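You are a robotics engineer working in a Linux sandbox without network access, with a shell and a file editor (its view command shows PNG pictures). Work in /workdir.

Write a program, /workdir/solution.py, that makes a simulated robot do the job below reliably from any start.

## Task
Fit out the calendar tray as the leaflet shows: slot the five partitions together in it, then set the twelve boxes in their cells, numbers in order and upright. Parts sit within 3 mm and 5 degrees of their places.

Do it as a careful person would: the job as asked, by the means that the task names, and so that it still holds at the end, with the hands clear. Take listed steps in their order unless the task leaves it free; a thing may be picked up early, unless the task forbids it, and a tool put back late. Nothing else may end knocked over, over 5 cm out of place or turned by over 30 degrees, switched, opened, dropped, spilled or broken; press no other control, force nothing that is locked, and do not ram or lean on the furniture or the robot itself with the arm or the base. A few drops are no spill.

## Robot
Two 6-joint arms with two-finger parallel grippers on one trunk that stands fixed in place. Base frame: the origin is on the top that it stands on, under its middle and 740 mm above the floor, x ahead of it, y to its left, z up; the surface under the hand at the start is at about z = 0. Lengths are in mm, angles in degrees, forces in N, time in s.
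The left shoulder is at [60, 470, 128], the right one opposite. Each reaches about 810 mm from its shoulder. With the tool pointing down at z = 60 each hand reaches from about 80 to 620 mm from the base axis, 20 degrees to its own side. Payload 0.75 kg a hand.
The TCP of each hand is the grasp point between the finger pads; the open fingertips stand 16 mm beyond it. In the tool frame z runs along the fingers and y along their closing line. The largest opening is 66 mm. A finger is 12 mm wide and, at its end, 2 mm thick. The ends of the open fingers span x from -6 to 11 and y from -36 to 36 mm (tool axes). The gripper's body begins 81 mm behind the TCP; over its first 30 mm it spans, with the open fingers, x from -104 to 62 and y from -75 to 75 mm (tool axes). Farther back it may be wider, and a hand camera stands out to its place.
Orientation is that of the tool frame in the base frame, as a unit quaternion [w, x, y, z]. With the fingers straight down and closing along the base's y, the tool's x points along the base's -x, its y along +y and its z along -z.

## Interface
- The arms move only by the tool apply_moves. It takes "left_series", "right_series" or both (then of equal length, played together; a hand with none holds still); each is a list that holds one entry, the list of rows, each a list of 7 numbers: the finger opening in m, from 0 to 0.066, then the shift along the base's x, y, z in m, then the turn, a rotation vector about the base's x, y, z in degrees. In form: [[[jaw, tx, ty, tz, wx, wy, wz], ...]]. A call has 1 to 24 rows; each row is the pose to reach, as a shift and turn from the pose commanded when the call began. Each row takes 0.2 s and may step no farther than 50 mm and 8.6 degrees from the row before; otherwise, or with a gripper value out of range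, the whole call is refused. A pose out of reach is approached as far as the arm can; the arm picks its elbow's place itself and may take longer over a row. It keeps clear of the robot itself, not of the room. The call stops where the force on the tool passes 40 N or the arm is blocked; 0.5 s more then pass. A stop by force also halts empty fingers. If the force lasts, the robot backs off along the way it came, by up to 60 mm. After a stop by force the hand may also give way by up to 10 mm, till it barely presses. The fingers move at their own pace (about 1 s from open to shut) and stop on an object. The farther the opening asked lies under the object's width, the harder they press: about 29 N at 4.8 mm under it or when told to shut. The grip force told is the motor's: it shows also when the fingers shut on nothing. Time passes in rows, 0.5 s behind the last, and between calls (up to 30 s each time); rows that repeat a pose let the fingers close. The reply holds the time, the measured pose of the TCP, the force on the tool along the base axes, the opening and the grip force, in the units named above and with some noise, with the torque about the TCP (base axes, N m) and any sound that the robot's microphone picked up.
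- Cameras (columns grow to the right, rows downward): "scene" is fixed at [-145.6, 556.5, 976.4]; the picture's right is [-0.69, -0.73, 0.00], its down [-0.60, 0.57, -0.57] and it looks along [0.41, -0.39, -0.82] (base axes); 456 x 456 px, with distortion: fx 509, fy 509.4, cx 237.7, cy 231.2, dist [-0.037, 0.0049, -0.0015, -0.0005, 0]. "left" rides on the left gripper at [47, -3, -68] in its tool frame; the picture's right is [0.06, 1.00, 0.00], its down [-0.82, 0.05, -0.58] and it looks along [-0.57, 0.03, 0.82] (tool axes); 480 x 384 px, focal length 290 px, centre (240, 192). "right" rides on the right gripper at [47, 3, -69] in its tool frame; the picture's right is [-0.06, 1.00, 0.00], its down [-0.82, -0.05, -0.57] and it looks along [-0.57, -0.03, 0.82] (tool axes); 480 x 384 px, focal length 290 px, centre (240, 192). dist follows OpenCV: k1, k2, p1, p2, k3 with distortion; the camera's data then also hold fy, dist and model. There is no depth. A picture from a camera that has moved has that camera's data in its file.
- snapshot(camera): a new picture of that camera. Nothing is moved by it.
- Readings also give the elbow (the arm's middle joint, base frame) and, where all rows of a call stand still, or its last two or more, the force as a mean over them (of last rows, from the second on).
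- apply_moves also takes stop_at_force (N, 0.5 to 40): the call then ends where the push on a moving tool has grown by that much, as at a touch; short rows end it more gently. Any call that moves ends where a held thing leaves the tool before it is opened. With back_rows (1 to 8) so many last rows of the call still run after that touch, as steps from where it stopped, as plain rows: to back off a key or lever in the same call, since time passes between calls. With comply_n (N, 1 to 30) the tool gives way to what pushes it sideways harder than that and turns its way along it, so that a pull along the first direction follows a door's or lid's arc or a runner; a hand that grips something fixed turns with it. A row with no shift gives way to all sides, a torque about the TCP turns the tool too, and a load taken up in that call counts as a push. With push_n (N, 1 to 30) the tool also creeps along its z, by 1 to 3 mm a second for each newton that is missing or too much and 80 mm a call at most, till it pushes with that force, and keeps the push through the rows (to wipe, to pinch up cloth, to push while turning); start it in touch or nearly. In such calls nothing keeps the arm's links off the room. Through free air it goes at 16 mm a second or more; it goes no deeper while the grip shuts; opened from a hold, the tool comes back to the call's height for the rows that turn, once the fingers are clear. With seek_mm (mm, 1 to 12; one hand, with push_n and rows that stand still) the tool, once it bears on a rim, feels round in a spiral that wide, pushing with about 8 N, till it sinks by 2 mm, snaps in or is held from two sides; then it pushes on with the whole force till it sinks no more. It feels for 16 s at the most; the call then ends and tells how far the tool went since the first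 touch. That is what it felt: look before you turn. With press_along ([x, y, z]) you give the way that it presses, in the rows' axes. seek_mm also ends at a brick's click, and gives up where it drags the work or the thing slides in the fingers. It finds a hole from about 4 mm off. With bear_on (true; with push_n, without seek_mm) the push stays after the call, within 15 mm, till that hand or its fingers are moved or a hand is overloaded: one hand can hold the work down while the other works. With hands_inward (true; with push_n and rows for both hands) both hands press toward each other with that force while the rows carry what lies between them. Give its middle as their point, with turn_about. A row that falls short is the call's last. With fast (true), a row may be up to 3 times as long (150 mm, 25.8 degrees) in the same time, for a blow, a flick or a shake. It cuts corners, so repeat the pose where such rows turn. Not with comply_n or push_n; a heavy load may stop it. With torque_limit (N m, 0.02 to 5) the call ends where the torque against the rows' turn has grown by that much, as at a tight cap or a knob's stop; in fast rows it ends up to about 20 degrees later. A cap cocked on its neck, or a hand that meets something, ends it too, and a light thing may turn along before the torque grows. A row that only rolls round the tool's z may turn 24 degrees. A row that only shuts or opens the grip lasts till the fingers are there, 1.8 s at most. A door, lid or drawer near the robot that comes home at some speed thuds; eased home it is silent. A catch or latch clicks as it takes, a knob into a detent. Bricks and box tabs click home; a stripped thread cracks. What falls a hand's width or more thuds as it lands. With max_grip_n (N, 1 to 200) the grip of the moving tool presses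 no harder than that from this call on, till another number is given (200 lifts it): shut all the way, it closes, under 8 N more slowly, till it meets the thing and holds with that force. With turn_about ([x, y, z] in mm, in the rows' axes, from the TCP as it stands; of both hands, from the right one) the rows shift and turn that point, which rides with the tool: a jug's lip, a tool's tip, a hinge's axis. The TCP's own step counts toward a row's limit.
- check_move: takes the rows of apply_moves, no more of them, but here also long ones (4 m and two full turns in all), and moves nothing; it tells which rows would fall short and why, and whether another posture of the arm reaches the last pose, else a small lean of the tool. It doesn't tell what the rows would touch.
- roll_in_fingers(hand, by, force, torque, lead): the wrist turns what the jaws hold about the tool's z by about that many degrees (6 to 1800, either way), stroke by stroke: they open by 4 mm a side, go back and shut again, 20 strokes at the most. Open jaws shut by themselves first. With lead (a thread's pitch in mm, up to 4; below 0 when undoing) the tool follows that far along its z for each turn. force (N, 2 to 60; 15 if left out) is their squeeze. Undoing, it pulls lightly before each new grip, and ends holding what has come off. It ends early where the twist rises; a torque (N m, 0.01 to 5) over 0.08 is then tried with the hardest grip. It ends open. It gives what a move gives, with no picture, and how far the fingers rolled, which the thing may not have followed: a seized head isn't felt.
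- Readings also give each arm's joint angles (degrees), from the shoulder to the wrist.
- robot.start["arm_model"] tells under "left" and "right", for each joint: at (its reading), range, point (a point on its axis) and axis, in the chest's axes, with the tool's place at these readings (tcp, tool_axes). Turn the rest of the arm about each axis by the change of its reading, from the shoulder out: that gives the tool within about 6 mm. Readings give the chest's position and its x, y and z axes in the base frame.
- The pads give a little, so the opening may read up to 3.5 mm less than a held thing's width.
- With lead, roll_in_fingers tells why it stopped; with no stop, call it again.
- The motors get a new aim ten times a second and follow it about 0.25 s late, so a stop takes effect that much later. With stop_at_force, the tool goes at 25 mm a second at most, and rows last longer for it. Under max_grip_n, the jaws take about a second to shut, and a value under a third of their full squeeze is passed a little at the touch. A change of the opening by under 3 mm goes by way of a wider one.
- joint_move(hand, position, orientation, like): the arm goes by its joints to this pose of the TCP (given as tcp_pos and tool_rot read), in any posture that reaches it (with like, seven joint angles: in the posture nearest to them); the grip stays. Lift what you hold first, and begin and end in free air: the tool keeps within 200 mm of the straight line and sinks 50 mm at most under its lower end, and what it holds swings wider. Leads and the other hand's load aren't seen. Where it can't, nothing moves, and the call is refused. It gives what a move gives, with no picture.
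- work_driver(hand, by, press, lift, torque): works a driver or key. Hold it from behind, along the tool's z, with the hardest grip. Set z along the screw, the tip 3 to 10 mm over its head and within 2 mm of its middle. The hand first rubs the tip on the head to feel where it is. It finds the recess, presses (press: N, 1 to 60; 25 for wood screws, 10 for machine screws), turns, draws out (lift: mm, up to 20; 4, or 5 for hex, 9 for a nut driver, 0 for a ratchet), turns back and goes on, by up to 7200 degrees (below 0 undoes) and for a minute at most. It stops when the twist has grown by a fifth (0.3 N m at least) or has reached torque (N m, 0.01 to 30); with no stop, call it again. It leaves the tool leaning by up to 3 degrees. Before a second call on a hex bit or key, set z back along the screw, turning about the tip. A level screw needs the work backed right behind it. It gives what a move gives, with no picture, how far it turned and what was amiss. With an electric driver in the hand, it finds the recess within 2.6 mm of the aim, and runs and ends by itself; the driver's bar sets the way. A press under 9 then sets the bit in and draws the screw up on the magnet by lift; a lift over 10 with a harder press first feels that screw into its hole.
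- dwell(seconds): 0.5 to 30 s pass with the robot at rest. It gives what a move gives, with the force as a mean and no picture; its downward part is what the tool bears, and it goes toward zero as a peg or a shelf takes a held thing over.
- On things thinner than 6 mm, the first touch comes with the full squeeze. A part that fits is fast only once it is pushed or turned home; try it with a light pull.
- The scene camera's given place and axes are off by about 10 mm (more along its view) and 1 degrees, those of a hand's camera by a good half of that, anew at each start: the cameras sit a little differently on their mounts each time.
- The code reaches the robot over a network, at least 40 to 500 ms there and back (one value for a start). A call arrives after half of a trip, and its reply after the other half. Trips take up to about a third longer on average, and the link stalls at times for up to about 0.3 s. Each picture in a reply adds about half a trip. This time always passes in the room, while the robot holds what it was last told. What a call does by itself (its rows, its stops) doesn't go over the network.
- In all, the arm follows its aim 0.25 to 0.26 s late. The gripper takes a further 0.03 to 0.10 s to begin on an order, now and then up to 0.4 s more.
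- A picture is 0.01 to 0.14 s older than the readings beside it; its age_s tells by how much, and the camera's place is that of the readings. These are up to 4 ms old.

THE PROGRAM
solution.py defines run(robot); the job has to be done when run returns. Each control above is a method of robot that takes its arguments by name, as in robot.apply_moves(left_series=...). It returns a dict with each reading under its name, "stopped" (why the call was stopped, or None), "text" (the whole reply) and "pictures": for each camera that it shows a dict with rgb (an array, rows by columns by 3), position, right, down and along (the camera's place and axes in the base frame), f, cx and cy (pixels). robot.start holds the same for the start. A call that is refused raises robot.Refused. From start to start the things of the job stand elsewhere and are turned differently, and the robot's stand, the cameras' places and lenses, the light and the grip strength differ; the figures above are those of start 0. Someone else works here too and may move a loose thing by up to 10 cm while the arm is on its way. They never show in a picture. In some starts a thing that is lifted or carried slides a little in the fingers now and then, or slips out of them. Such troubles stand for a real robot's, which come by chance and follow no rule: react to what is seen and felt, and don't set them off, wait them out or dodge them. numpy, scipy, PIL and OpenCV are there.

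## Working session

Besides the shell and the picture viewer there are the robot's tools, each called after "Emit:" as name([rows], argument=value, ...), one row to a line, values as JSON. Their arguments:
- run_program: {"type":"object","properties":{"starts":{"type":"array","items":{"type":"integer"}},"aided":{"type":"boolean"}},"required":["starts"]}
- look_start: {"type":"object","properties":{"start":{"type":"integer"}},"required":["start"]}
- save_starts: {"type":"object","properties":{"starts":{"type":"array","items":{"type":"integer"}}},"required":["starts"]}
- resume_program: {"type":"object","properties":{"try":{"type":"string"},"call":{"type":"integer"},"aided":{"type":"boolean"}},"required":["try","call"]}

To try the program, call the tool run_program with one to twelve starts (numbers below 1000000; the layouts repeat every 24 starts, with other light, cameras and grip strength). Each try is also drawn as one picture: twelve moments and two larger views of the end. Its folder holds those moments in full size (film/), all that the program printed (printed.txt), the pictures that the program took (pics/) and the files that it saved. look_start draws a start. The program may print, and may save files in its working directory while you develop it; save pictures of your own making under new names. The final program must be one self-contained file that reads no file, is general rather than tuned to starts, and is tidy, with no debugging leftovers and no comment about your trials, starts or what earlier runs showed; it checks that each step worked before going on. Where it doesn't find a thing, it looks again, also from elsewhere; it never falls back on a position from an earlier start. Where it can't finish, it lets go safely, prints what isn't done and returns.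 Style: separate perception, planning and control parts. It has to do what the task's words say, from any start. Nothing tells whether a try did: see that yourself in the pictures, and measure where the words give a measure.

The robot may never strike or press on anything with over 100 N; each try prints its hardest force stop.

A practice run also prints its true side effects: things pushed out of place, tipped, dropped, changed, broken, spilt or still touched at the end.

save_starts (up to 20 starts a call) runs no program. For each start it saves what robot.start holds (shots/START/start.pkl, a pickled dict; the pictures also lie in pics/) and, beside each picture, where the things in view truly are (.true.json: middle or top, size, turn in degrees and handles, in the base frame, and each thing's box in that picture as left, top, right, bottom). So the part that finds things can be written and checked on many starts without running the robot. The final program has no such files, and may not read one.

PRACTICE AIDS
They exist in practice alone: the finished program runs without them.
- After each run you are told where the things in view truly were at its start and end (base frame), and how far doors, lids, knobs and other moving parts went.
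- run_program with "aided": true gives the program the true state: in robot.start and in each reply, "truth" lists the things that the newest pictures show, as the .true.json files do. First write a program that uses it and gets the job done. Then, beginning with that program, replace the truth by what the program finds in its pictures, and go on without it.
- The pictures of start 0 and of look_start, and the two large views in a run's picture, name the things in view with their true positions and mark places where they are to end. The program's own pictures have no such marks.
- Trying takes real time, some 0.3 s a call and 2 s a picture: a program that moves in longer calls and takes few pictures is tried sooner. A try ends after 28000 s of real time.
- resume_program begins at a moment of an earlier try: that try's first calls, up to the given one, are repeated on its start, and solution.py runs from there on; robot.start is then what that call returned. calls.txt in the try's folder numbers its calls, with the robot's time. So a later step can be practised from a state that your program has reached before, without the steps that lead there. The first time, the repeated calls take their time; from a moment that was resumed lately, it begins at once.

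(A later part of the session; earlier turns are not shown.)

```bash
cd /workdir; ls; ls src dev runs; wc -l src/*; cat src/a_math.py src/b_models.py
```

```text
dev
pics
runs
shots
solution.py
src
start0
view
dev:
ba.py
base.py
crop.py
ctl0.py
e1.py
e2.py
e3.py
e4.py
kin.py
lib.py
mont.py
montage.py
mounts.pkl
plot.py
scatter.py
shapes0.py
t1.py
t10.py
t11.py
t12.py
t13.py
t14.py
t15.py
t16.py
t17.py
t18.py
t2.py
t3.py
t4.py
t5.py
t6.py
t7.py
t8.py
t9.py
tab.py
truecam.pkl
truth.json
viz.py

runs:
002_start1
004_start0
005_start0
006_start1
007_start15
007_start17
007_start19
007_start2
007_start5
007_start8

src:
a_math.py
b_models.py
c_fit.py
d_find.py
e_kinematics.py
f_calibration.py
   85 src/a_math.py
  129 src/b_models.py
  327 src/c_fit.py
  191 src/d_find.py
   70 src/e_kinematics.py
   80 src/f_calibration.py
  882 total
import itertools
import math
from collections import namedtuple
from functools import cached_property

import cv2
import numpy as np
from scipy.spatial.transform import Rotation

# =====================================================================================
# Poses: 4 x 4 matrices, lengths in mm, angles in degrees
# =====================================================================================

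RAD = math.pi / 180


def rotation(rotvec):
    return cv2.Rodrigues(np.asarray(rotvec, float) * RAD)[0]


def rotvec_of(matrix):
    return Rotation.from_matrix(matrix[:3, :3]).as_rotvec(degrees=True)


def pose(position=(0, 0, 0), turn=None):
    result = np.eye(4)
    result[:3, 3] = position
    if turn is not None:
        result[:3, :3] = turn
    return result


def flat_pose(x, y, z, yaw):
    return pose((x, y, z), rotation((0, 0, yaw)))


def inverse(p):
    return pose(-p[:3, :3].T @ p[:3, 3], p[:3, :3].T)


def apply(p, points):
    return np.asarray(points, float) @ p[:3, :3].T + p[:3, 3]


def nudged(p, step):
    """The pose after a small step (shift, rotation vector) in its own axes."""
    return p @ pose(step[:3], rotation(step[3:]))


def step_between(a, b):
    """The step in a's axes that leads from pose a to pose b."""
    relative = inverse(a) @ b
    return np.r_[relative[:3, 3], rotvec_of(relative)]


def step_transfer(relative):
    """Maps a step of one frame to the same motion seen in a frame placed at `relative` in it."""
    turn, (x, y, z) = relative[:3, :3].T, relative[:3, 3]
    result = np.zeros((6, 6))
    result[:3, :3] = result[3:, 3:] = turn
    result[:3, 3:] = turn @ np.array([[0, z, -y], [-z, 0, x], [y, -x, 0]]) * RAD
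    return result


def yaw_of(p):
    return math.degrees(math.atan2(p[1, 0], p[0, 0]))


def tilt_of(p):
    return math.degrees(math.acos(np.clip(p[2, 2], -1, 1)))


def wrapped(angle):
    return (angle + 180) % 360 - 180


def unit(vectors):
    vectors = np.asarray(vectors, float)
    return vectors / np.maximum(np.linalg.norm(vectors, axis=-1, keepdims=True), 1e-9)


def spread(*sigmas):
    """A covariance matrix from standard deviations."""
    return np.diag(np.square(np.array(sigmas, float)))



# =====================================================================================
# The kit as the leaflet shows it, and the hand, as sets of convex solids
# =====================================================================================

# Each material's log brightness, red against blue, and green against both.
MATERIALS = np.array([(5.03, 0.56, 0.09), (4.00, 0.05, -0.01), (5.05, 0.35, 0.08), (4.85, 0.22, 0.01),
                      (4.40, 0.98, -0.43), (4.35, -0.02, 0.36), (4.50, -0.50, -0.06), (5.30, 0.13, 0.02),
                      (4.80, 0.30, 0.00)], np.float32)
WOOD, BLACK, CREAM, GREY, RED, GREEN, BLUE, WHITE, UNKNOWN = range(len(MATERIALS))

# The tray's frame lies on the table under its middle: x along the rows, y toward the first row.
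FLOOR = 8.6
CARD, CARD_HEIGHT = 3.0, 32.0
RIM = FLOOR + CARD_HEIGHT + 1.6
INSIDE = np.array([213.0, 150.0])
SLOT, LEAD_IN = 3.9, (1.9, 3.0)
LONG_GROOVES, SHORT_GROOVES = (23.5, -23.5), (-59.0, 0.0, 59.0)
COLUMNS = ((-83.5, 44), (-29.5, 54), (29.5, 54), (83.5, 44))
ROWS = ((50, 48), (0, 42), (-50, 48))
BOX_COLOURS = (RED, GREEN, BLUE, WHITE, WHITE, RED, GREEN, BLUE, GREEN, WHITE, RED, BLUE)
BOX_HEIGHT, KNOB_TOP, KNOB_RADIUS, KNOB_AT = 33.2, 51.0, 7.0, 9.0
RACK_FLOOR, RACK_PITCH = 5.0, 36.0

FINGERTIP = np.array([3.6, 0.0, 16.0])
WIDEST = 66.0

Solid = namedtuple("Solid", "corners edges normals offsets material")
Kind = namedtuple("Kind", "name size colour shape")


def loft(lower, upper, material):
    """The convex solid between two parallel rings of corners."""
    rings = np.array([lower, upper], float)
    following = np.roll(rings, -1, axis=1)
    edges = np.concatenate([np.stack([rings, following], 2).reshape(-1, 2, 3), rings.transpose(1, 0, 2)])
    sides = following[0] - rings[0]
    cap = np.cross(sides[0], sides[1])
    normals = unit(np.vstack([np.cross(sides, rings[1] - rings[0]), cap, cap]))
    anchors = np.vstack([rings[0], rings[:, 0]])
    normals *= np.sign(np.sum(normals * (anchors - rings.mean((0, 1))), 1))[:, None]
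    return Solid(rings.reshape(-1, 3), edges, normals, np.sum(normals * anchors, 1), material)


def prism(outline, extent, axes, material):
    """A convex outline in the first two of `axes`, drawn out along the third."""
    rings = np.zeros((2, len(outline), 3))
    rings[:, :, axes[:2]] = outline
    rings[:, :, axes[2]] = np.reshape(extent, (2, 1))
    return loft(*rings, material)


def rectangle(xs, ys, z):
    return [(xs[0], ys[0], z), (xs[1], ys[0], z), (xs[1], ys[1], z), (xs[0], ys[1], z)]


def block(xs, ys, zs, material):
    return loft(rectangle(xs, ys, zs[0]), rectangle(xs, ys, zs[1]), material)


def teeth(length, slots, root, tip):
    """Outlines of the pieces between slots that open, with a lead-in, at the height `tip`."""
    ends = [-length / 2, *(slot + side * SLOT / 2 for slot in sorted(slots) for side in (-1, 1)), length / 2]
    knee = tip - math.copysign(LEAD_IN[1], tip - root)
    for i in range(0, len(ends), 2):
        a, b = ends[i:i + 2]
        left = [(a + LEAD_IN[0], tip), (a, knee)] if i else [(a, tip)]
        right = [(b, knee), (b - LEAD_IN[0], tip)] if i + 2 < len(ends) else [(b, tip)]
        yield [(a, root), (b, root), *right, *left]


def tray_shape():
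    (a, b), top = INSIDE / 2, FLOOR + CARD_HEIGHT
    (liner_a, liner_b), (wall_a, wall_b), (nest_a, nest_b) = (INSIDE / 2 + k * CARD for k in (1, 2, 6))
    solids = [block((-liner_a, liner_a), (-liner_b, liner_b), (0, FLOOR), BLACK)]
    for k in (-1, 1):
        solids += [block((-wall_a, wall_a), (k * liner_b, k * wall_b), (0, RIM), BLACK),
                   block((k * liner_a, k * wall_a), (-liner_b, liner_b), (0, RIM), BLACK),
                   block((-nest_a, nest_a), (k * wall_b, k * nest_b), (0, 17), UNKNOWN),
                   block((k * wall_a, k * nest_a), (-wall_b, wall_b), (0, 17), UNKNOWN)]
        solids += [prism(tooth, (k * b, k * liner_b), [0, 2, 1], CREAM)
                   for tooth in teeth(2 * liner_a, SHORT_GROOVES, FLOOR, top)]
        solids += [prism(tooth, (k * a, k * liner_a), [1, 2, 0], CREAM)
                   for tooth in teeth(2 * b, LONG_GROOVES, FLOOR, top)]
    return solids


def partition_kind(name, span, slots, slots_up):
    """A partition's frame lies under the middle of its lower edge, x along it."""
    length, faces = span + 2 * CARD - 1, (-CARD / 2, CARD / 2)
    spine, tip = (0, CARD_HEIGHT) if slots_up else (CARD_HEIGHT, 0)
    shape = [block((-length / 2, length / 2), faces, (spine, CARD_HEIGHT / 2), GREY)]
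    shape += [prism(tooth, faces, [0, 2, 1], GREY) for tooth in teeth(length, slots, CARD_HEIGHT / 2, tip)]
    return Kind(name, np.array([length, CARD, CARD_HEIGHT]), GREY, shape)


def box_kind(index):
    """A box's frame lies under its middle, y toward the top of its number, where the knob is."""
    width, depth, colour = COLUMNS[index % 4][1], ROWS[index // 4][1], BOX_COLOURS[index]
    angles = np.arange(16) * math.pi / 8
    knob = np.c_[np.cos(angles), np.sin(angles)] * KNOB_RADIUS + (0, KNOB_AT)
    shape = [block((-width / 2, width / 2), (-depth / 2, depth / 2), (0, BOX_HEIGHT), colour),
             prism(knob, (BOX_HEIGHT + 4, KNOB_TOP - 2), [0, 1, 2], WOOD)]
    return Kind(f"box {index + 1}", np.array([width, depth, BOX_HEIGHT]), colour, shape)


def finger_shape(opening):
    """The two fingers in the tool's frame."""
    return [loft(rectangle((-1.4, 8.6), side * (opening / 2 + np.array([0, 1.8])), FINGERTIP[2]),
                 rectangle((-24.7, 21.8), side * (opening / 2 + np.array([6.35, 30.45])), -50), BLACK)
            for side in (-1, 1)]


def finger_mounts(opening):
    """What carries the fingers, as far as the hand's own camera sees it."""
    return [block((-25, 22), (side * (opening / 2 + 4), side * 80), (-52, -38.5), UNKNOWN) for side in (-1, 1)]


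TRAY = tray_shape()
LONG = partition_kind("long partition", INSIDE[0], SHORT_GROOVES, slots_up=True)
SHORT = partition_kind("short partition", INSIDE[1], LONG_GROOVES, slots_up=False)
BOXES = [box_kind(index) for index in range(12)]

# What goes where in the tray's frame, in the leaflet's order.
Seat = namedtuple("Seat", "kind pose")
SEATS = ([Seat(LONG, flat_pose(0, y, FLOOR, 0)) for y in LONG_GROOVES]
         + [Seat(SHORT, flat_pose(x, 0, FLOOR, 90)) for x in SHORT_GROOVES]
         + [Seat(kind, flat_pose(COLUMNS[i % 4][0], ROWS[i // 4][0], FLOOR, 0)) for i, kind in enumerate(BOXES)])
```

```bash
cd /workdir; cat src/c_fit.py
```

```text
# =====================================================================================
# Perception: fitting solid models to the edges in pictures
# =====================================================================================

def colour_features(rgb):
    """Log brightness, red against blue, and green against both: differences ignore the light."""
    r, g, b = np.moveaxis(np.log(np.asarray(rgb, np.float32) + 12), -1, 0)
    return np.stack([(r + g + b) / 3, r - b, g - (r + b) / 2], axis=-1)


class Frame:
    """A pose that a fit may adjust; with a shape, a body that shows in pictures."""

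    def __init__(self, placed, shape=None):
        self.pose = placed
        self.shape = shape


class View:
    """A picture, the frame that carries its camera, and the pixels that the robot covers."""

    def __init__(self, picture, carrier, mount, tint=0):
        self.carrier, self.mount, self.tint = carrier, mount, tint
        self.rgb = np.ascontiguousarray(picture["rgb"])
        self.focal, self.centre = picture["f"], np.array([picture["cx"], picture["cy"]]) - 0.5
        self.smooth = cv2.GaussianBlur(self.rgb.astype(np.float32), (0, 0), 0.6)
        self.covered = np.zeros(self.rgb.shape[:2], np.uint8)

    @property
    def camera(self):
        return self.carrier.pose @ self.mount

    @cached_property
    def materials(self):
        """The likeliest material at each pixel."""
        features, misfits = colour_features(self.smooth) - self.tint, []
        for material in MATERIALS[:UNKNOWN]:
            vividness = np.abs(material - MATERIALS[GREY])[1:].max()
            tolerance = np.float32([0.35, 0.07 + 0.22 * vividness, 0.025 + 0.13 * vividness])
            misfits.append(np.square(features - material) @ tolerance ** -2 + 2 * np.log(tolerance).sum())
        return np.argmin(misfits, axis=0)

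    def project(self, points):
        """Pixels and depths of points of the base frame."""
        local = apply(inverse(self.camera), points)
        depth = local[..., 2]
        return self.centre + self.focal * local[..., :2] / np.maximum(depth, 1)[..., None], depth

    def rays(self, pixels):
        """Directions through pixels, scaled to unit depth."""
        flat = (np.asarray(pixels, float) - self.centre) / self.focal
        return np.concatenate([flat, np.ones_like(flat[..., :1])], -1) @ self.camera[:3, :3].T

    def at_height(self, pixels, height):
        origin, rays = self.camera[:3, 3], self.rays(pixels)
        return origin + rays * ((height - origin[2]) / np.minimum(rays[..., 2:], -1e-3))

    def shows(self, pixels, border=2):
        height, width = self.covered.shape
        u, v = np.moveaxis(np.rint(np.clip(pixels, -1, 9999)).astype(int), -1, 0)
        inside = (u >= border) & (u < width - border) & (v >= border) & (v < height - border)
        return inside & (self.covered[v.clip(0, height - 1), u.clip(0, width - 1)] == 0)

    def cover(self, placed, shape, margin):
        """Leaves out the pixels of these solids, and `margin` more around them."""
        for solid in shape:
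            pixels, depth = self.project(apply(placed, solid.corners))
            if depth.max() > 1:
                hull = cv2.convexHull(np.rint(pixels.clip(-2e4, 2e4)).astype(np.int32))
                cv2.fillConvexPoly(self.covered, hull, 1)
                cv2.polylines(self.covered, [hull], True, 1, 2 * margin)

    def colours(self, pixels):
        """Interpolated colours at an array (rows, columns, 2) of pixels."""
        return cv2.remap(self.smooth, np.asarray(pixels, np.float32), None, cv2.INTER_LINEAR,
                         borderMode=cv2.BORDER_REPLICATE)


Hits = namedtuple("Hits", "depth material normal body")


def cast_rays(view, pixels, bodies):
    """What the model holds at each pixel; the table where no body is."""
    origin, rays = view.camera[:3, 3], view.rays(pixels)
    hits = Hits(np.full(len(rays), 1e6), np.full(len(rays), WOOD),
                np.tile([0.0, 0.0, 1.0], (len(rays), 1)), np.full(len(rays), -1))
    for index, body in enumerate(bodies):
        start, turn = apply(inverse(body.pose), origin), body.pose[:3, :3]
        local = rays @ turn
        for solid in body.shape:
            corners, depth = view.project(apply(body.pose, solid.corners))
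            if depth.max() < 1:
                continue
            near = np.arange(len(rays))
            if depth.min() > 1:
                (left, top), (right, bottom) = corners.min(0), corners.max(0)
                near = np.flatnonzero((pixels[:, 0] >= left) & (pixels[:, 0] <= right)
                                      & (pixels[:, 1] >= top) & (pixels[:, 1] <= bottom))
            if not len(near):
                continue
            slope = local[near] @ solid.normals.T
            slope[np.abs(slope) < 1e-9] = 1e-9
            crossing = (solid.offsets - solid.normals @ start) / slope
            entries = np.where(slope < 0, crossing, -np.inf)
            entry, leave = entries.max(1), np.where(slope > 0, crossing, np.inf).min(1)
            struck = (entry > 0) & (entry < leave) & (entry < hits.depth[near])
            near = near[struck]
            hits.depth[near], hits.material[near], hits.body[near] = entry[struck], solid.material, index
            hits.normal[near] = solid.normals[entries[struck].argmax(1)] @ turn.T
    return hits


class EdgeSamples:
    """Points on the visible edges of a body in one view, with the picture's edges near each."""

    CANDIDATES = 4

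    def __init__(self, view, body, scene, reach, spacing):
        self.view, self.body = view, body
        self._place_points(spacing)
        self._keep_visible(scene)
        self.found = np.zeros((len(self.points), self.CANDIDATES))
        self.quality = np.zeros_like(self.found)
        if len(self.points):
            self._search(reach)

    def _place_points(self, spacing):
        edges = np.concatenate([solid.edges for solid in self.body.shape])
        depth = self.view.project(apply(self.body.pose, edges))[1]
        lengths = np.linalg.norm(edges[:, 1] - edges[:, 0], axis=1)
        counts = (lengths * self.view.focal / np.maximum(depth.mean(1), 60) / spacing).astype(int)
        self.edge = np.repeat(np.arange(len(edges)), counts)
        self.along = np.concatenate([(np.arange(count) + 0.5) / max(count, 1) for count in counts])
        direction = edges[self.edge, 1] - edges[self.edge, 0]
        self.points = edges[self.edge, 0] + direction * self.along[:, None]
        self.pixels, self.depth = self.view.project(apply(self.body.pose, self.points))
        tangent = self.view.project(apply(self.body.pose, self.points + unit(direction)))[0] - self.pixels
        self.normal = unit(tangent)[:, ::-1] * (1, -1)
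        stretch = np.linalg.norm(tangent, axis=1)
        self.weight = np.minimum(1, stretch * self.depth / self.view.focal)
        from_end = np.minimum(self.along, 1 - self.along) * lengths[self.edge] * stretch
        self._keep((self.depth > 20) & (from_end > 1.5) & self.view.shows(self.pixels, 4))

    def _keep(self, chosen):
        for name in ("edge", "along", "points", "pixels", "depth", "normal", "weight"):
            setattr(self, name, getattr(self, name)[chosen])

    def _keep_visible(self, scene):
        count, offsets = len(self.points), np.array([-0.05, 0.05, -2.0, 2.0])
        probes = self.pixels + offsets[:, None, None] * self.normal
        hits = cast_rays(self.view, probes.reshape(-1, 2), scene)
        depth, material, owner = (a.reshape(4, count) for a in (hits.depth, hits.material, hits.body))
        normal = hits.normal.reshape(4, count, 3)
        own = (owner[:2] == scene.index(self.body)) & (np.abs(depth[:2] - self.depth) < 1.0)
        visible = own.any(0) & (depth[:2].min(0) > self.depth - 1.0)
        crease = material[0] == material[1]
        folded = np.sum(normal[0] * normal[1], -1) < 0.8
        clean = (material[0] == material[2]) & (material[1] == material[3])
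        clean &= ~crease | (np.sum(normal[:2] * normal[2:], -1).min(0) > 0.8)
        useful = ~crease | (folded & (material[0] != BLACK) & (material[0] != WOOD))
        chosen = visible & clean & useful & (material[:2] != UNKNOWN).all(0)
        self._keep(chosen)
        self.sides = material[:2, chosen].T
        self.crease = crease[chosen]
        self.weight = self.weight * np.where(self.crease, 0.5, 1.0)

    def _search(self, reach):
        """Finds the colour steps across each edge and rates them by the materials expected."""
        offsets = np.arange(-reach - 2, reach + 3.0)
        line = self.pixels[:, None] + offsets[None, :, None] * self.normal[:, None]
        aside = self.normal[:, None, ::-1] * (1, -1)
        profile = sum(self.view.colours(line + k * aside) for k in (-1, 0, 1)) / 3
        features = colour_features(profile)
        step = features[:, 4:] - features[:, :-4]
        slope = np.linalg.norm(profile[:, 2:] - profile[:, :-2], axis=2)
        before, peak, after = slope[:, :-2], slope[:, 1:-1], slope[:, 2:]
        expected = (MATERIALS[self.sides[:, 1]] - MATERIALS[self.sides[:, 0]])[:, None]
        tolerance = np.array([0.4, 0.13, 0.08]) + np.array([0.15, 0.3, 0.3]) * np.abs(expected)
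        fitting = np.sum(((step - expected) / tolerance) ** 2, -1)
        shadow = np.sum((step / np.array([0.6, 0.13, 0.08])) ** 2, -1)
        odds = np.clip(np.minimum(shadow, 9) - fitting + 1, -30, 30) / 2
        contrast = peak / (profile[:, 2:-2].mean(2) + 25)
        quality = np.clip((contrast - 0.03) / 0.12, 0, 1) / (1 + np.exp(-odds))
        quality *= (peak >= before) & (peak > after) & self.view.shows(line[:, 2:-2])
        place = offsets[2:-2] + 0.5 * (before - after) / np.minimum(before - 2 * peak + after, -1e-6)
        best = np.argsort(-quality, axis=1)[:, :self.CANDIDATES]
        self.quality = np.take_along_axis(quality, best, 1)
        self.found = np.where(self.quality > 0, np.take_along_axis(place, best, 1), 0)

    def gradients(self):
        """How far each point moves across its edge, in pixels per mm of the base frame."""
        view = self.view
        inward = -np.sum(self.normal * (self.pixels - view.centre), 1) / view.focal
        return np.c_[self.normal, inward] * (view.focal / self.depth)[:, None] @ view.camera[:3, :3].T

    def jacobian(self, frame):
        gradient = self.gradients() @ frame.pose[:3, :3]
        local = apply(inverse(frame.pose) @ self.body.pose, self.points)
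        return np.c_[gradient, np.cross(local, gradient) * RAD]

    def matched(self, within=1.0):
        """For each point, whether a fitting edge lies where the model has it."""
        return np.any((np.abs(self.found) < within) & (self.quality > 0.2), axis=1)


Prior = namedtuple("Prior", "frame expected covariance parent", defaults=[None])


class Fit:
    """Adjusts the frames that have priors till the chosen bodies' edges lie on the pictures'.

    `sights` lists (view, body, scene): the scene holds all bodies that may hide or back an edge.
    """

    PIXEL_NOISE = 0.9
    CLUTTER = 0.12

    def __init__(self, sights, priors):
        self.sights, self.priors = sights, priors
        self.frames = list(dict.fromkeys(prior.frame for prior in priors))
        self.samples, self.covariance = [], None

    def _slot(self, frame):
        start = 6 * self.frames.index(frame)
        return slice(start, start + 6)

    def _prior_system(self):
        size = 6 * len(self.frames)
        stiffness, pull = np.zeros((size, size)), np.zeros(size)
        for frame, expected, covariance, parent in self.priors:
            relative = frame.pose if parent is None else inverse(parent.pose) @ frame.pose
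            jacobian = np.zeros((6, size))
            jacobian[:, self._slot(frame)] = np.eye(6)
            if parent in self.frames:
                jacobian[:, self._slot(parent)] = -step_transfer(relative)
            weighted = jacobian.T @ np.linalg.inv(covariance)
            stiffness += weighted @ jacobian
            pull -= weighted @ step_between(expected, relative)
        return stiffness, pull

    def _measure(self, reach, spacing):
        self.samples = [EdgeSamples(*sight, reach, spacing) for sight in self.sights]
        blocks = []
        for samples in self.samples:
            block = np.zeros((len(samples.points), 6 * len(self.frames)))
            for frame, sign in ((samples.body, 1), (samples.view.carrier, -1)):
                if frame in self.frames:
                    block[:, self._slot(frame)] += sign * samples.jacobian(frame)
            blocks.append(block)
        self._jacobian = np.concatenate(blocks)
        self._found, self._quality, self._weight = (
            np.concatenate([getattr(samples, name) for samples in self.samples])
            for name in ("found", "quality", "weight"))
        self._stiffness, self._pull = self._prior_system()

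    def _support(self, step, blur):
        misses = self._found - (self._jacobian @ step)[:, None]
        return self._quality * np.exp(-0.5 * (misses / blur) ** 2)

    def _descend(self, step, blurs):
        for blur in blurs:
            support = self._support(step, blur)
            share = support / (support.sum(1, keepdims=True) + self.CLUTTER)
            share *= self._weight[:, None] / max(blur, self.PIXEL_NOISE) ** 2
            system = self._stiffness + self._jacobian.T @ (self._jacobian * share.sum(1)[:, None])
            step = np.linalg.solve(system, self._pull + self._jacobian.T @ (share * self._found).sum(1))
        self.covariance = np.linalg.inv(system)
        return step

    def _merit(self, step):
        evidence = self._weight @ np.log1p(self._support(step, 1.0).max(1) / self.CLUTTER)
        return 0.5 * evidence - 0.5 * step @ self._stiffness @ step + self._pull @ step

    def _best_guesses(self, reach, blur, count=2500, kept=10):
        """The steps drawn from the priors under which most edges find a partner."""
        covariance = np.linalg.inv(self._stiffness)
        draws = np.random.default_rng(0).standard_normal((count, len(covariance)))
        draws[0] = 0
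        steps = covariance @ self._pull + draws @ np.linalg.cholesky(covariance).T
        rows = np.arange(len(self._found))[::max(1, len(self._found) // 400)]
        grid = np.arange(-reach - 8, reach + 9.0)
        table = (self._quality[rows, :, None]
                 * np.exp(-0.5 * ((self._found[rows, :, None] - grid) / blur) ** 2)).max(1)
        moved = np.rint(steps @ self._jacobian[rows].T - grid[0]).astype(int).clip(0, len(grid) - 1)
        scores = table[np.arange(len(rows)), moved] @ self._weight[rows]
        return steps[np.argsort(-scores)[:kept]]

    def _move(self, step):
        for frame in self.frames:
            frame.pose = nudged(frame.pose, step[self._slot(frame)])

    def run(self, reach):
        """`reach`: how many pixels the model may be off at the start."""
        rest = np.zeros(6 * len(self.frames))
        while reach > 4:
            self._measure(int(reach), 7)
            blur = max(1.5, reach / 8)
            blurs = np.geomspace(blur, 1, 7)
            guesses = [rest, *self._best_guesses(int(reach), blur)]
            self._move(max((self._descend(guess, blurs) for guess in guesses), key=self._merit))
            reach /= 3.5
        for blurs in ((1.5, 1.2, 1, 0.8, 0.8), (0.8, 0.6, 0.6, 0.6)):
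            self._measure(4, 4)
            step = self._descend(rest, blurs)
            self._move(step)
        first = 0
        for samples in self.samples:
            last = first + len(samples.points)
            samples.found = samples.found - (self._jacobian[first:last] @ step)[:, None]
            first = last
        return self

    def agreement(self, body, view=None):
        """The share of a body's outline that the pictures confirm, and that outline's size."""
        chosen = [s for s in self.samples if s.body is body and view in (None, s.view)]
        total = sum(s.weight @ ~s.crease for s in chosen)
        return sum(s.weight @ (s.matched() & ~s.crease) for s in chosen) / max(total, 1), total

    def spread_of(self, frame, parent=None):
        """The covariance of a frame's pose, relative to another one if that is given."""
        jacobian = np.zeros((6, len(self.covariance)))
        jacobian[:, self._slot(frame)] = np.eye(6)
        if parent in self.frames:
            jacobian[:, self._slot(parent)] = -step_transfer(inverse(parent.pose) @ frame.pose)
        return jacobian @ self.covariance @ jacobian.T
```

```bash
cd /workdir; cat src/d_find.py
```

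```text
# =====================================================================================
# Perception: finding the fingers, the tray and the parts
# =====================================================================================

MAP_CORNER, MAP_STEP, MAP_SIZE = np.array([-40.0, -720.0]), 2.0, (380, 720)
LOOKS_LIKE = {GREY: (GREY, WHITE), WHITE: (GREY, WHITE), RED: (RED,), GREEN: (GREEN,), BLUE: (BLUE,)}


class Part(Frame):
    """A partition or a box."""

    def __init__(self, kind, placed):
        super().__init__(placed, kind.shape)
        self.kind = kind
        self.seat = None
        self.merit = self.agreement = 0.0

    @property
    def is_box(self):
        return self.kind.colour != GREY

    @property
    def middle(self):
        return apply(self.pose, (0, 0, self.kind.size[2] / 2))


def locate_camera(pictures, nominal):
    """Where a camera sits in the tool's frame, from the open fingers' outline in its pictures."""
    blend = dict(pictures[0], rgb=np.mean([picture["rgb"] for picture in pictures], 0).astype(np.uint8))
    fingers, results = Frame(np.eye(4), finger_shape(WIDEST)), []
    for ahead in range(-18, 19, 6):
        camera = Frame(nudged(nominal, (0, 0, ahead, 0, 0, 0)))
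        sights = [(View(blend, camera, np.eye(4)), fingers, [fingers])]
        Fit(sights, [Prior(camera, camera.pose, spread(3.5, 3.5, 3, 0.3, 0.3, 0.3))]).run(45)
        fit = Fit(sights, [Prior(camera, nominal, spread(3.5, 3.5, 7, 0.3, 0.3, 0.3))]).run(4)
        results.append((fit.agreement(fingers)[0], camera.pose))
    return max(results, key=lambda result: result[0])


def table_tint(pictures):
    """A camera's brightness and colour cast, from the wood in the part of its pictures under it."""
    features = np.concatenate([colour_features(cv2.blur(picture["rgb"], (3, 3))[:160:4, ::4]).reshape(-1, 3)
                               for picture in pictures])
    woody = np.abs(features[:, 1] - np.percentile(features[:, 1], 65)) < 0.1
    return np.median(features[woody], axis=0) - MATERIALS[WOOD]


def from_above(view, values, height):
    """A picture's values laid out on the map of the table at a height; zero where it doesn't show."""
    lens = np.array([[view.focal, 0, view.centre[0]], [0, view.focal, view.centre[1]], [0, 0, 1]])
    plane = np.array([[MAP_STEP, 0, MAP_CORNER[0]], [0, MAP_STEP, MAP_CORNER[1]], [0, 0, height], [0, 0, 1]])
    laid = cv2.warpPerspective(np.float32(values * (view.covered == 0)), lens @ inverse(view.camera)[:3] @ plane,
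                               MAP_SIZE, flags=cv2.INTER_LINEAR | cv2.WARP_INVERSE_MAP)
    near = np.zeros_like(laid)
    under = np.rint((view.camera[:2, 3] - MAP_CORNER) / MAP_STEP).astype(int)
    cv2.circle(near, under.tolist(), int(1.5 * view.camera[2, 3] / MAP_STEP), 1, -1)
    return laid * near


def footprints(view, colour, heights, closing=1):
    """The map's places over which a colour shows at all these heights."""
    shown = np.isin(view.materials, LOOKS_LIKE[colour])
    disc = cv2.getStructuringElement(cv2.MORPH_ELLIPSE, (closing, closing))
    layers = [cv2.morphologyEx(from_above(view, shown, height), cv2.MORPH_CLOSE, disc) for height in heights]
    return np.uint8(np.min(layers, axis=0) > (0.3 if colour == GREY else 0.7))


def spot_tray(view):
    """The dark rectangle in a view that is most like the tray: its rating and pose."""
    evidence = np.select([view.materials == BLACK, view.materials == WOOD, view.materials == CREAM], [1, -1, 0], 0.2)
    laid = cv2.resize(from_above(view, evidence, RIM), None, fx=0.5, fy=0.5, interpolation=cv2.INTER_AREA)
    cells = np.moveaxis(np.mgrid[-44:45, -44:45][::-1], 0, -1) * 2 * MAP_STEP
    results = []
    for yaw in range(-180, 0, 6):
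        beyond = np.max(np.abs(cells @ rotation((0, 0, yaw))[:2, :2]) - INSIDE / 2 - CARD, axis=-1)
        inside, around = beyond < 0, (beyond > 10) & (beyond < 35)
        pattern = np.float32(inside / inside.sum() - around / around.sum())
        _, rating, _, place = cv2.minMaxLoc(cv2.filter2D(laid, -1, pattern, borderType=cv2.BORDER_CONSTANT))
        results.append((rating, flat_pose(*(MAP_CORNER + (2 * np.array(place) + 0.5) * MAP_STEP), 0, yaw)))
    return max(results, key=lambda result: result[0])


def spot_boxes(view):
    """For each patch of a box's colour and size, the parts that it may be."""
    for colour, closing in itertools.product((RED, GREEN, BLUE, WHITE), (9, 3)):
        patches = footprints(view, colour, (BOX_HEIGHT - 1, BOX_HEIGHT / 2), closing)
        patches = cv2.morphologyEx(patches, cv2.MORPH_OPEN, np.ones((3, 3)))
        for outline in cv2.findContours(patches, cv2.RETR_EXTERNAL, cv2.CHAIN_APPROX_SIMPLE)[0]:
            centre, sides, yaw = cv2.minAreaRect(outline)
            if 26 < MAP_STEP * min(sides) and MAP_STEP * max(sides) < 72:
                x, y = MAP_CORNER + MAP_STEP * np.array(centre)
                yield [Part(kind, flat_pose(x, y, 0, yaw + turn))
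                       for kind in BOXES if kind.colour == colour for turn in (0, 90)]


def spot_partitions(view):
    """For each thin grey line, the partitions that it may be: either kind, from either end."""
    lines = footprints(view, GREY, RACK_FLOOR + np.array([14, 22, 30]))
    lines *= 1 - cv2.dilate(cv2.morphologyEx(lines, cv2.MORPH_OPEN, np.ones((9, 9))), np.ones((5, 5)))
    found = cv2.HoughLinesP(lines, 1, RAD, 40, minLineLength=100 / MAP_STEP, maxLineGap=14 / MAP_STEP)
    points = MAP_CORNER + MAP_STEP * np.argwhere(lines)[:, ::-1]
    ends = MAP_CORNER + MAP_STEP * np.reshape([] if found is None else found, (-1, 2, 2))
    for a, b in sorted(ends, key=lambda pair: -np.linalg.norm(pair[1] - pair[0])):
        direction = unit(b - a)
        along, across = ((points - (a + b) / 2) @ np.c_[direction, direction[::-1] * (1, -1)]).T
        on_line = (np.abs(across) < 7) & (np.abs(along) < 170)
        if on_line.sum() > 40:
            own, points = points[on_line], points[~on_line]
            centre, direction = own.mean(0), np.linalg.eigh(np.cov(own.T))[1][:, 1]
            first, last = np.percentile((own - centre) @ direction, (0.5, 99.5))
            yaw = math.degrees(math.atan2(direction[1], direction[0]))
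            yield [Part(kind, flat_pose(*(centre + direction * middle), RACK_FLOOR, yaw)) for kind in (LONG, SHORT)
                   for middle in (first + kind.size[0] / 2, last - kind.size[0] / 2)]


def seen_materials(view, part, scene):
    """The picture's materials where the model shows the part's body, and its knob; and mm^2 a sample."""
    corners, depth = view.project(apply(part.pose, np.concatenate([solid.corners for solid in part.shape])))
    low, high = corners.min(0).clip(0, 1000).astype(int), corners.max(0).clip(0, 1000).astype(int)
    step = max(1, round(math.sqrt(np.prod(high - low) / 4000)))
    pixels = np.mgrid[low[0]:high[0] + 1:step, low[1]:high[1] + 1:step].reshape(2, -1).T
    pixels = pixels[view.shows(pixels)]
    hits, seen = cast_rays(view, pixels, scene), view.materials[pixels[:, 1], pixels[:, 0]]
    own = hits.body == scene.index(part)
    return (seen[own & (hits.material != WOOD)], seen[own & (hits.material == WOOD)],
            (step * depth.mean() / view.focal) ** 2)


def rate_part(view, part, scene, fit):
    """The merit is the area that the part explains, as far as its outline and its knob are confirmed."""
    body, knob, sample = seen_materials(view, part, scene)
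    part.agreement, outline = fit.agreement(part, view)
    area = sample * (np.isin(body, LOOKS_LIKE[part.kind.colour]).sum() - np.sum(body == WOOD))
    knobbed = np.isin(knob, (WOOD, CREAM)).sum() / max(len(knob), 1) if part.is_box else 1
    part.merit = area * part.agreement ** 2 * min(1, knobbed / 0.9) ** 2 if outline > 15 else 0


def fit_part(view, part, others, leeway):
    """Fits a standing part that may be `leeway` mm off, and rates the result."""
    scene = [part, *others]
    along, yaw = (leeway, leeway) if part.is_box else (1.5 * leeway, leeway / 3)
    reach = 2.5 * leeway * view.focal / max(view.project(part.middle)[1], 60)
    fit = Fit([(view, part, scene)], [Prior(part, part.pose, spread(along, leeway, 2, 0.5, 0.5, yaw))])
    rate_part(view, part, scene, fit.run(min(max(reach, 4), 40)))
    return part


def identify(view, options, others):
    """The option that explains the picture best; a box is also tried with its knob on the other side."""
    rated = [fit_part(view, part, others, leeway=4) for part in options]
    for part in [part for part in rated if part.is_box and part.agreement > 0.4]:
        rated.append(fit_part(view, Part(part.kind, part.pose @ flat_pose(0, 0, 0, 180)), others, leeway=0.5))
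    return max(rated, key=lambda part: part.merit)


def shown_share(view, part):
    """The share of a part's extent that lies in the picture and beside the fingers."""
    grid = np.mgrid[-0.5:0.5:5j, -0.5:0.5:3j, 0:1:2j].reshape(3, -1).T * part.kind.size
    pixels, depth = view.project(apply(part.pose, grid))
    return np.mean(view.shows(pixels) & (depth > 20))


def overlap(a, b):
    """Whether two standing parts would be in each other's place."""
    def outline(part):
        return tuple(part.pose[:2, 3].tolist()), tuple((part.kind.size[:2] + (-8, -8 if part.is_box else 8)).tolist()), yaw_of(part.pose)
    return cv2.rotatedRectangleIntersection(outline(a), outline(b))[0] != cv2.INTERSECT_NONE


def credible(part):
    return part.agreement > 0.55 and part.merit > (600 if part.is_box else 200)


def find_parts(views, known, tray):
    """The parts that the views show besides the known ones, each from its best view."""
    sightings = [(view, options) for view in views for options in (*spot_boxes(view), *spot_partitions(view))]

    def clearness(sighting):
        view, options = sighting
        distance = np.linalg.norm(options[0].middle - view.camera[:3, 3])
        return min(shown_share(view, part) for part in options) - distance / 1500

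    found = []
    for view, options in sorted(sightings, key=clearness, reverse=True):
        if not any(overlap(options[-1], other) for other in known + found):
            part = identify(view, options, [tray, *known, *found])
            if credible(part) and not any(overlap(part, other) for other in known + found):
                found.append(part)
    return found
```

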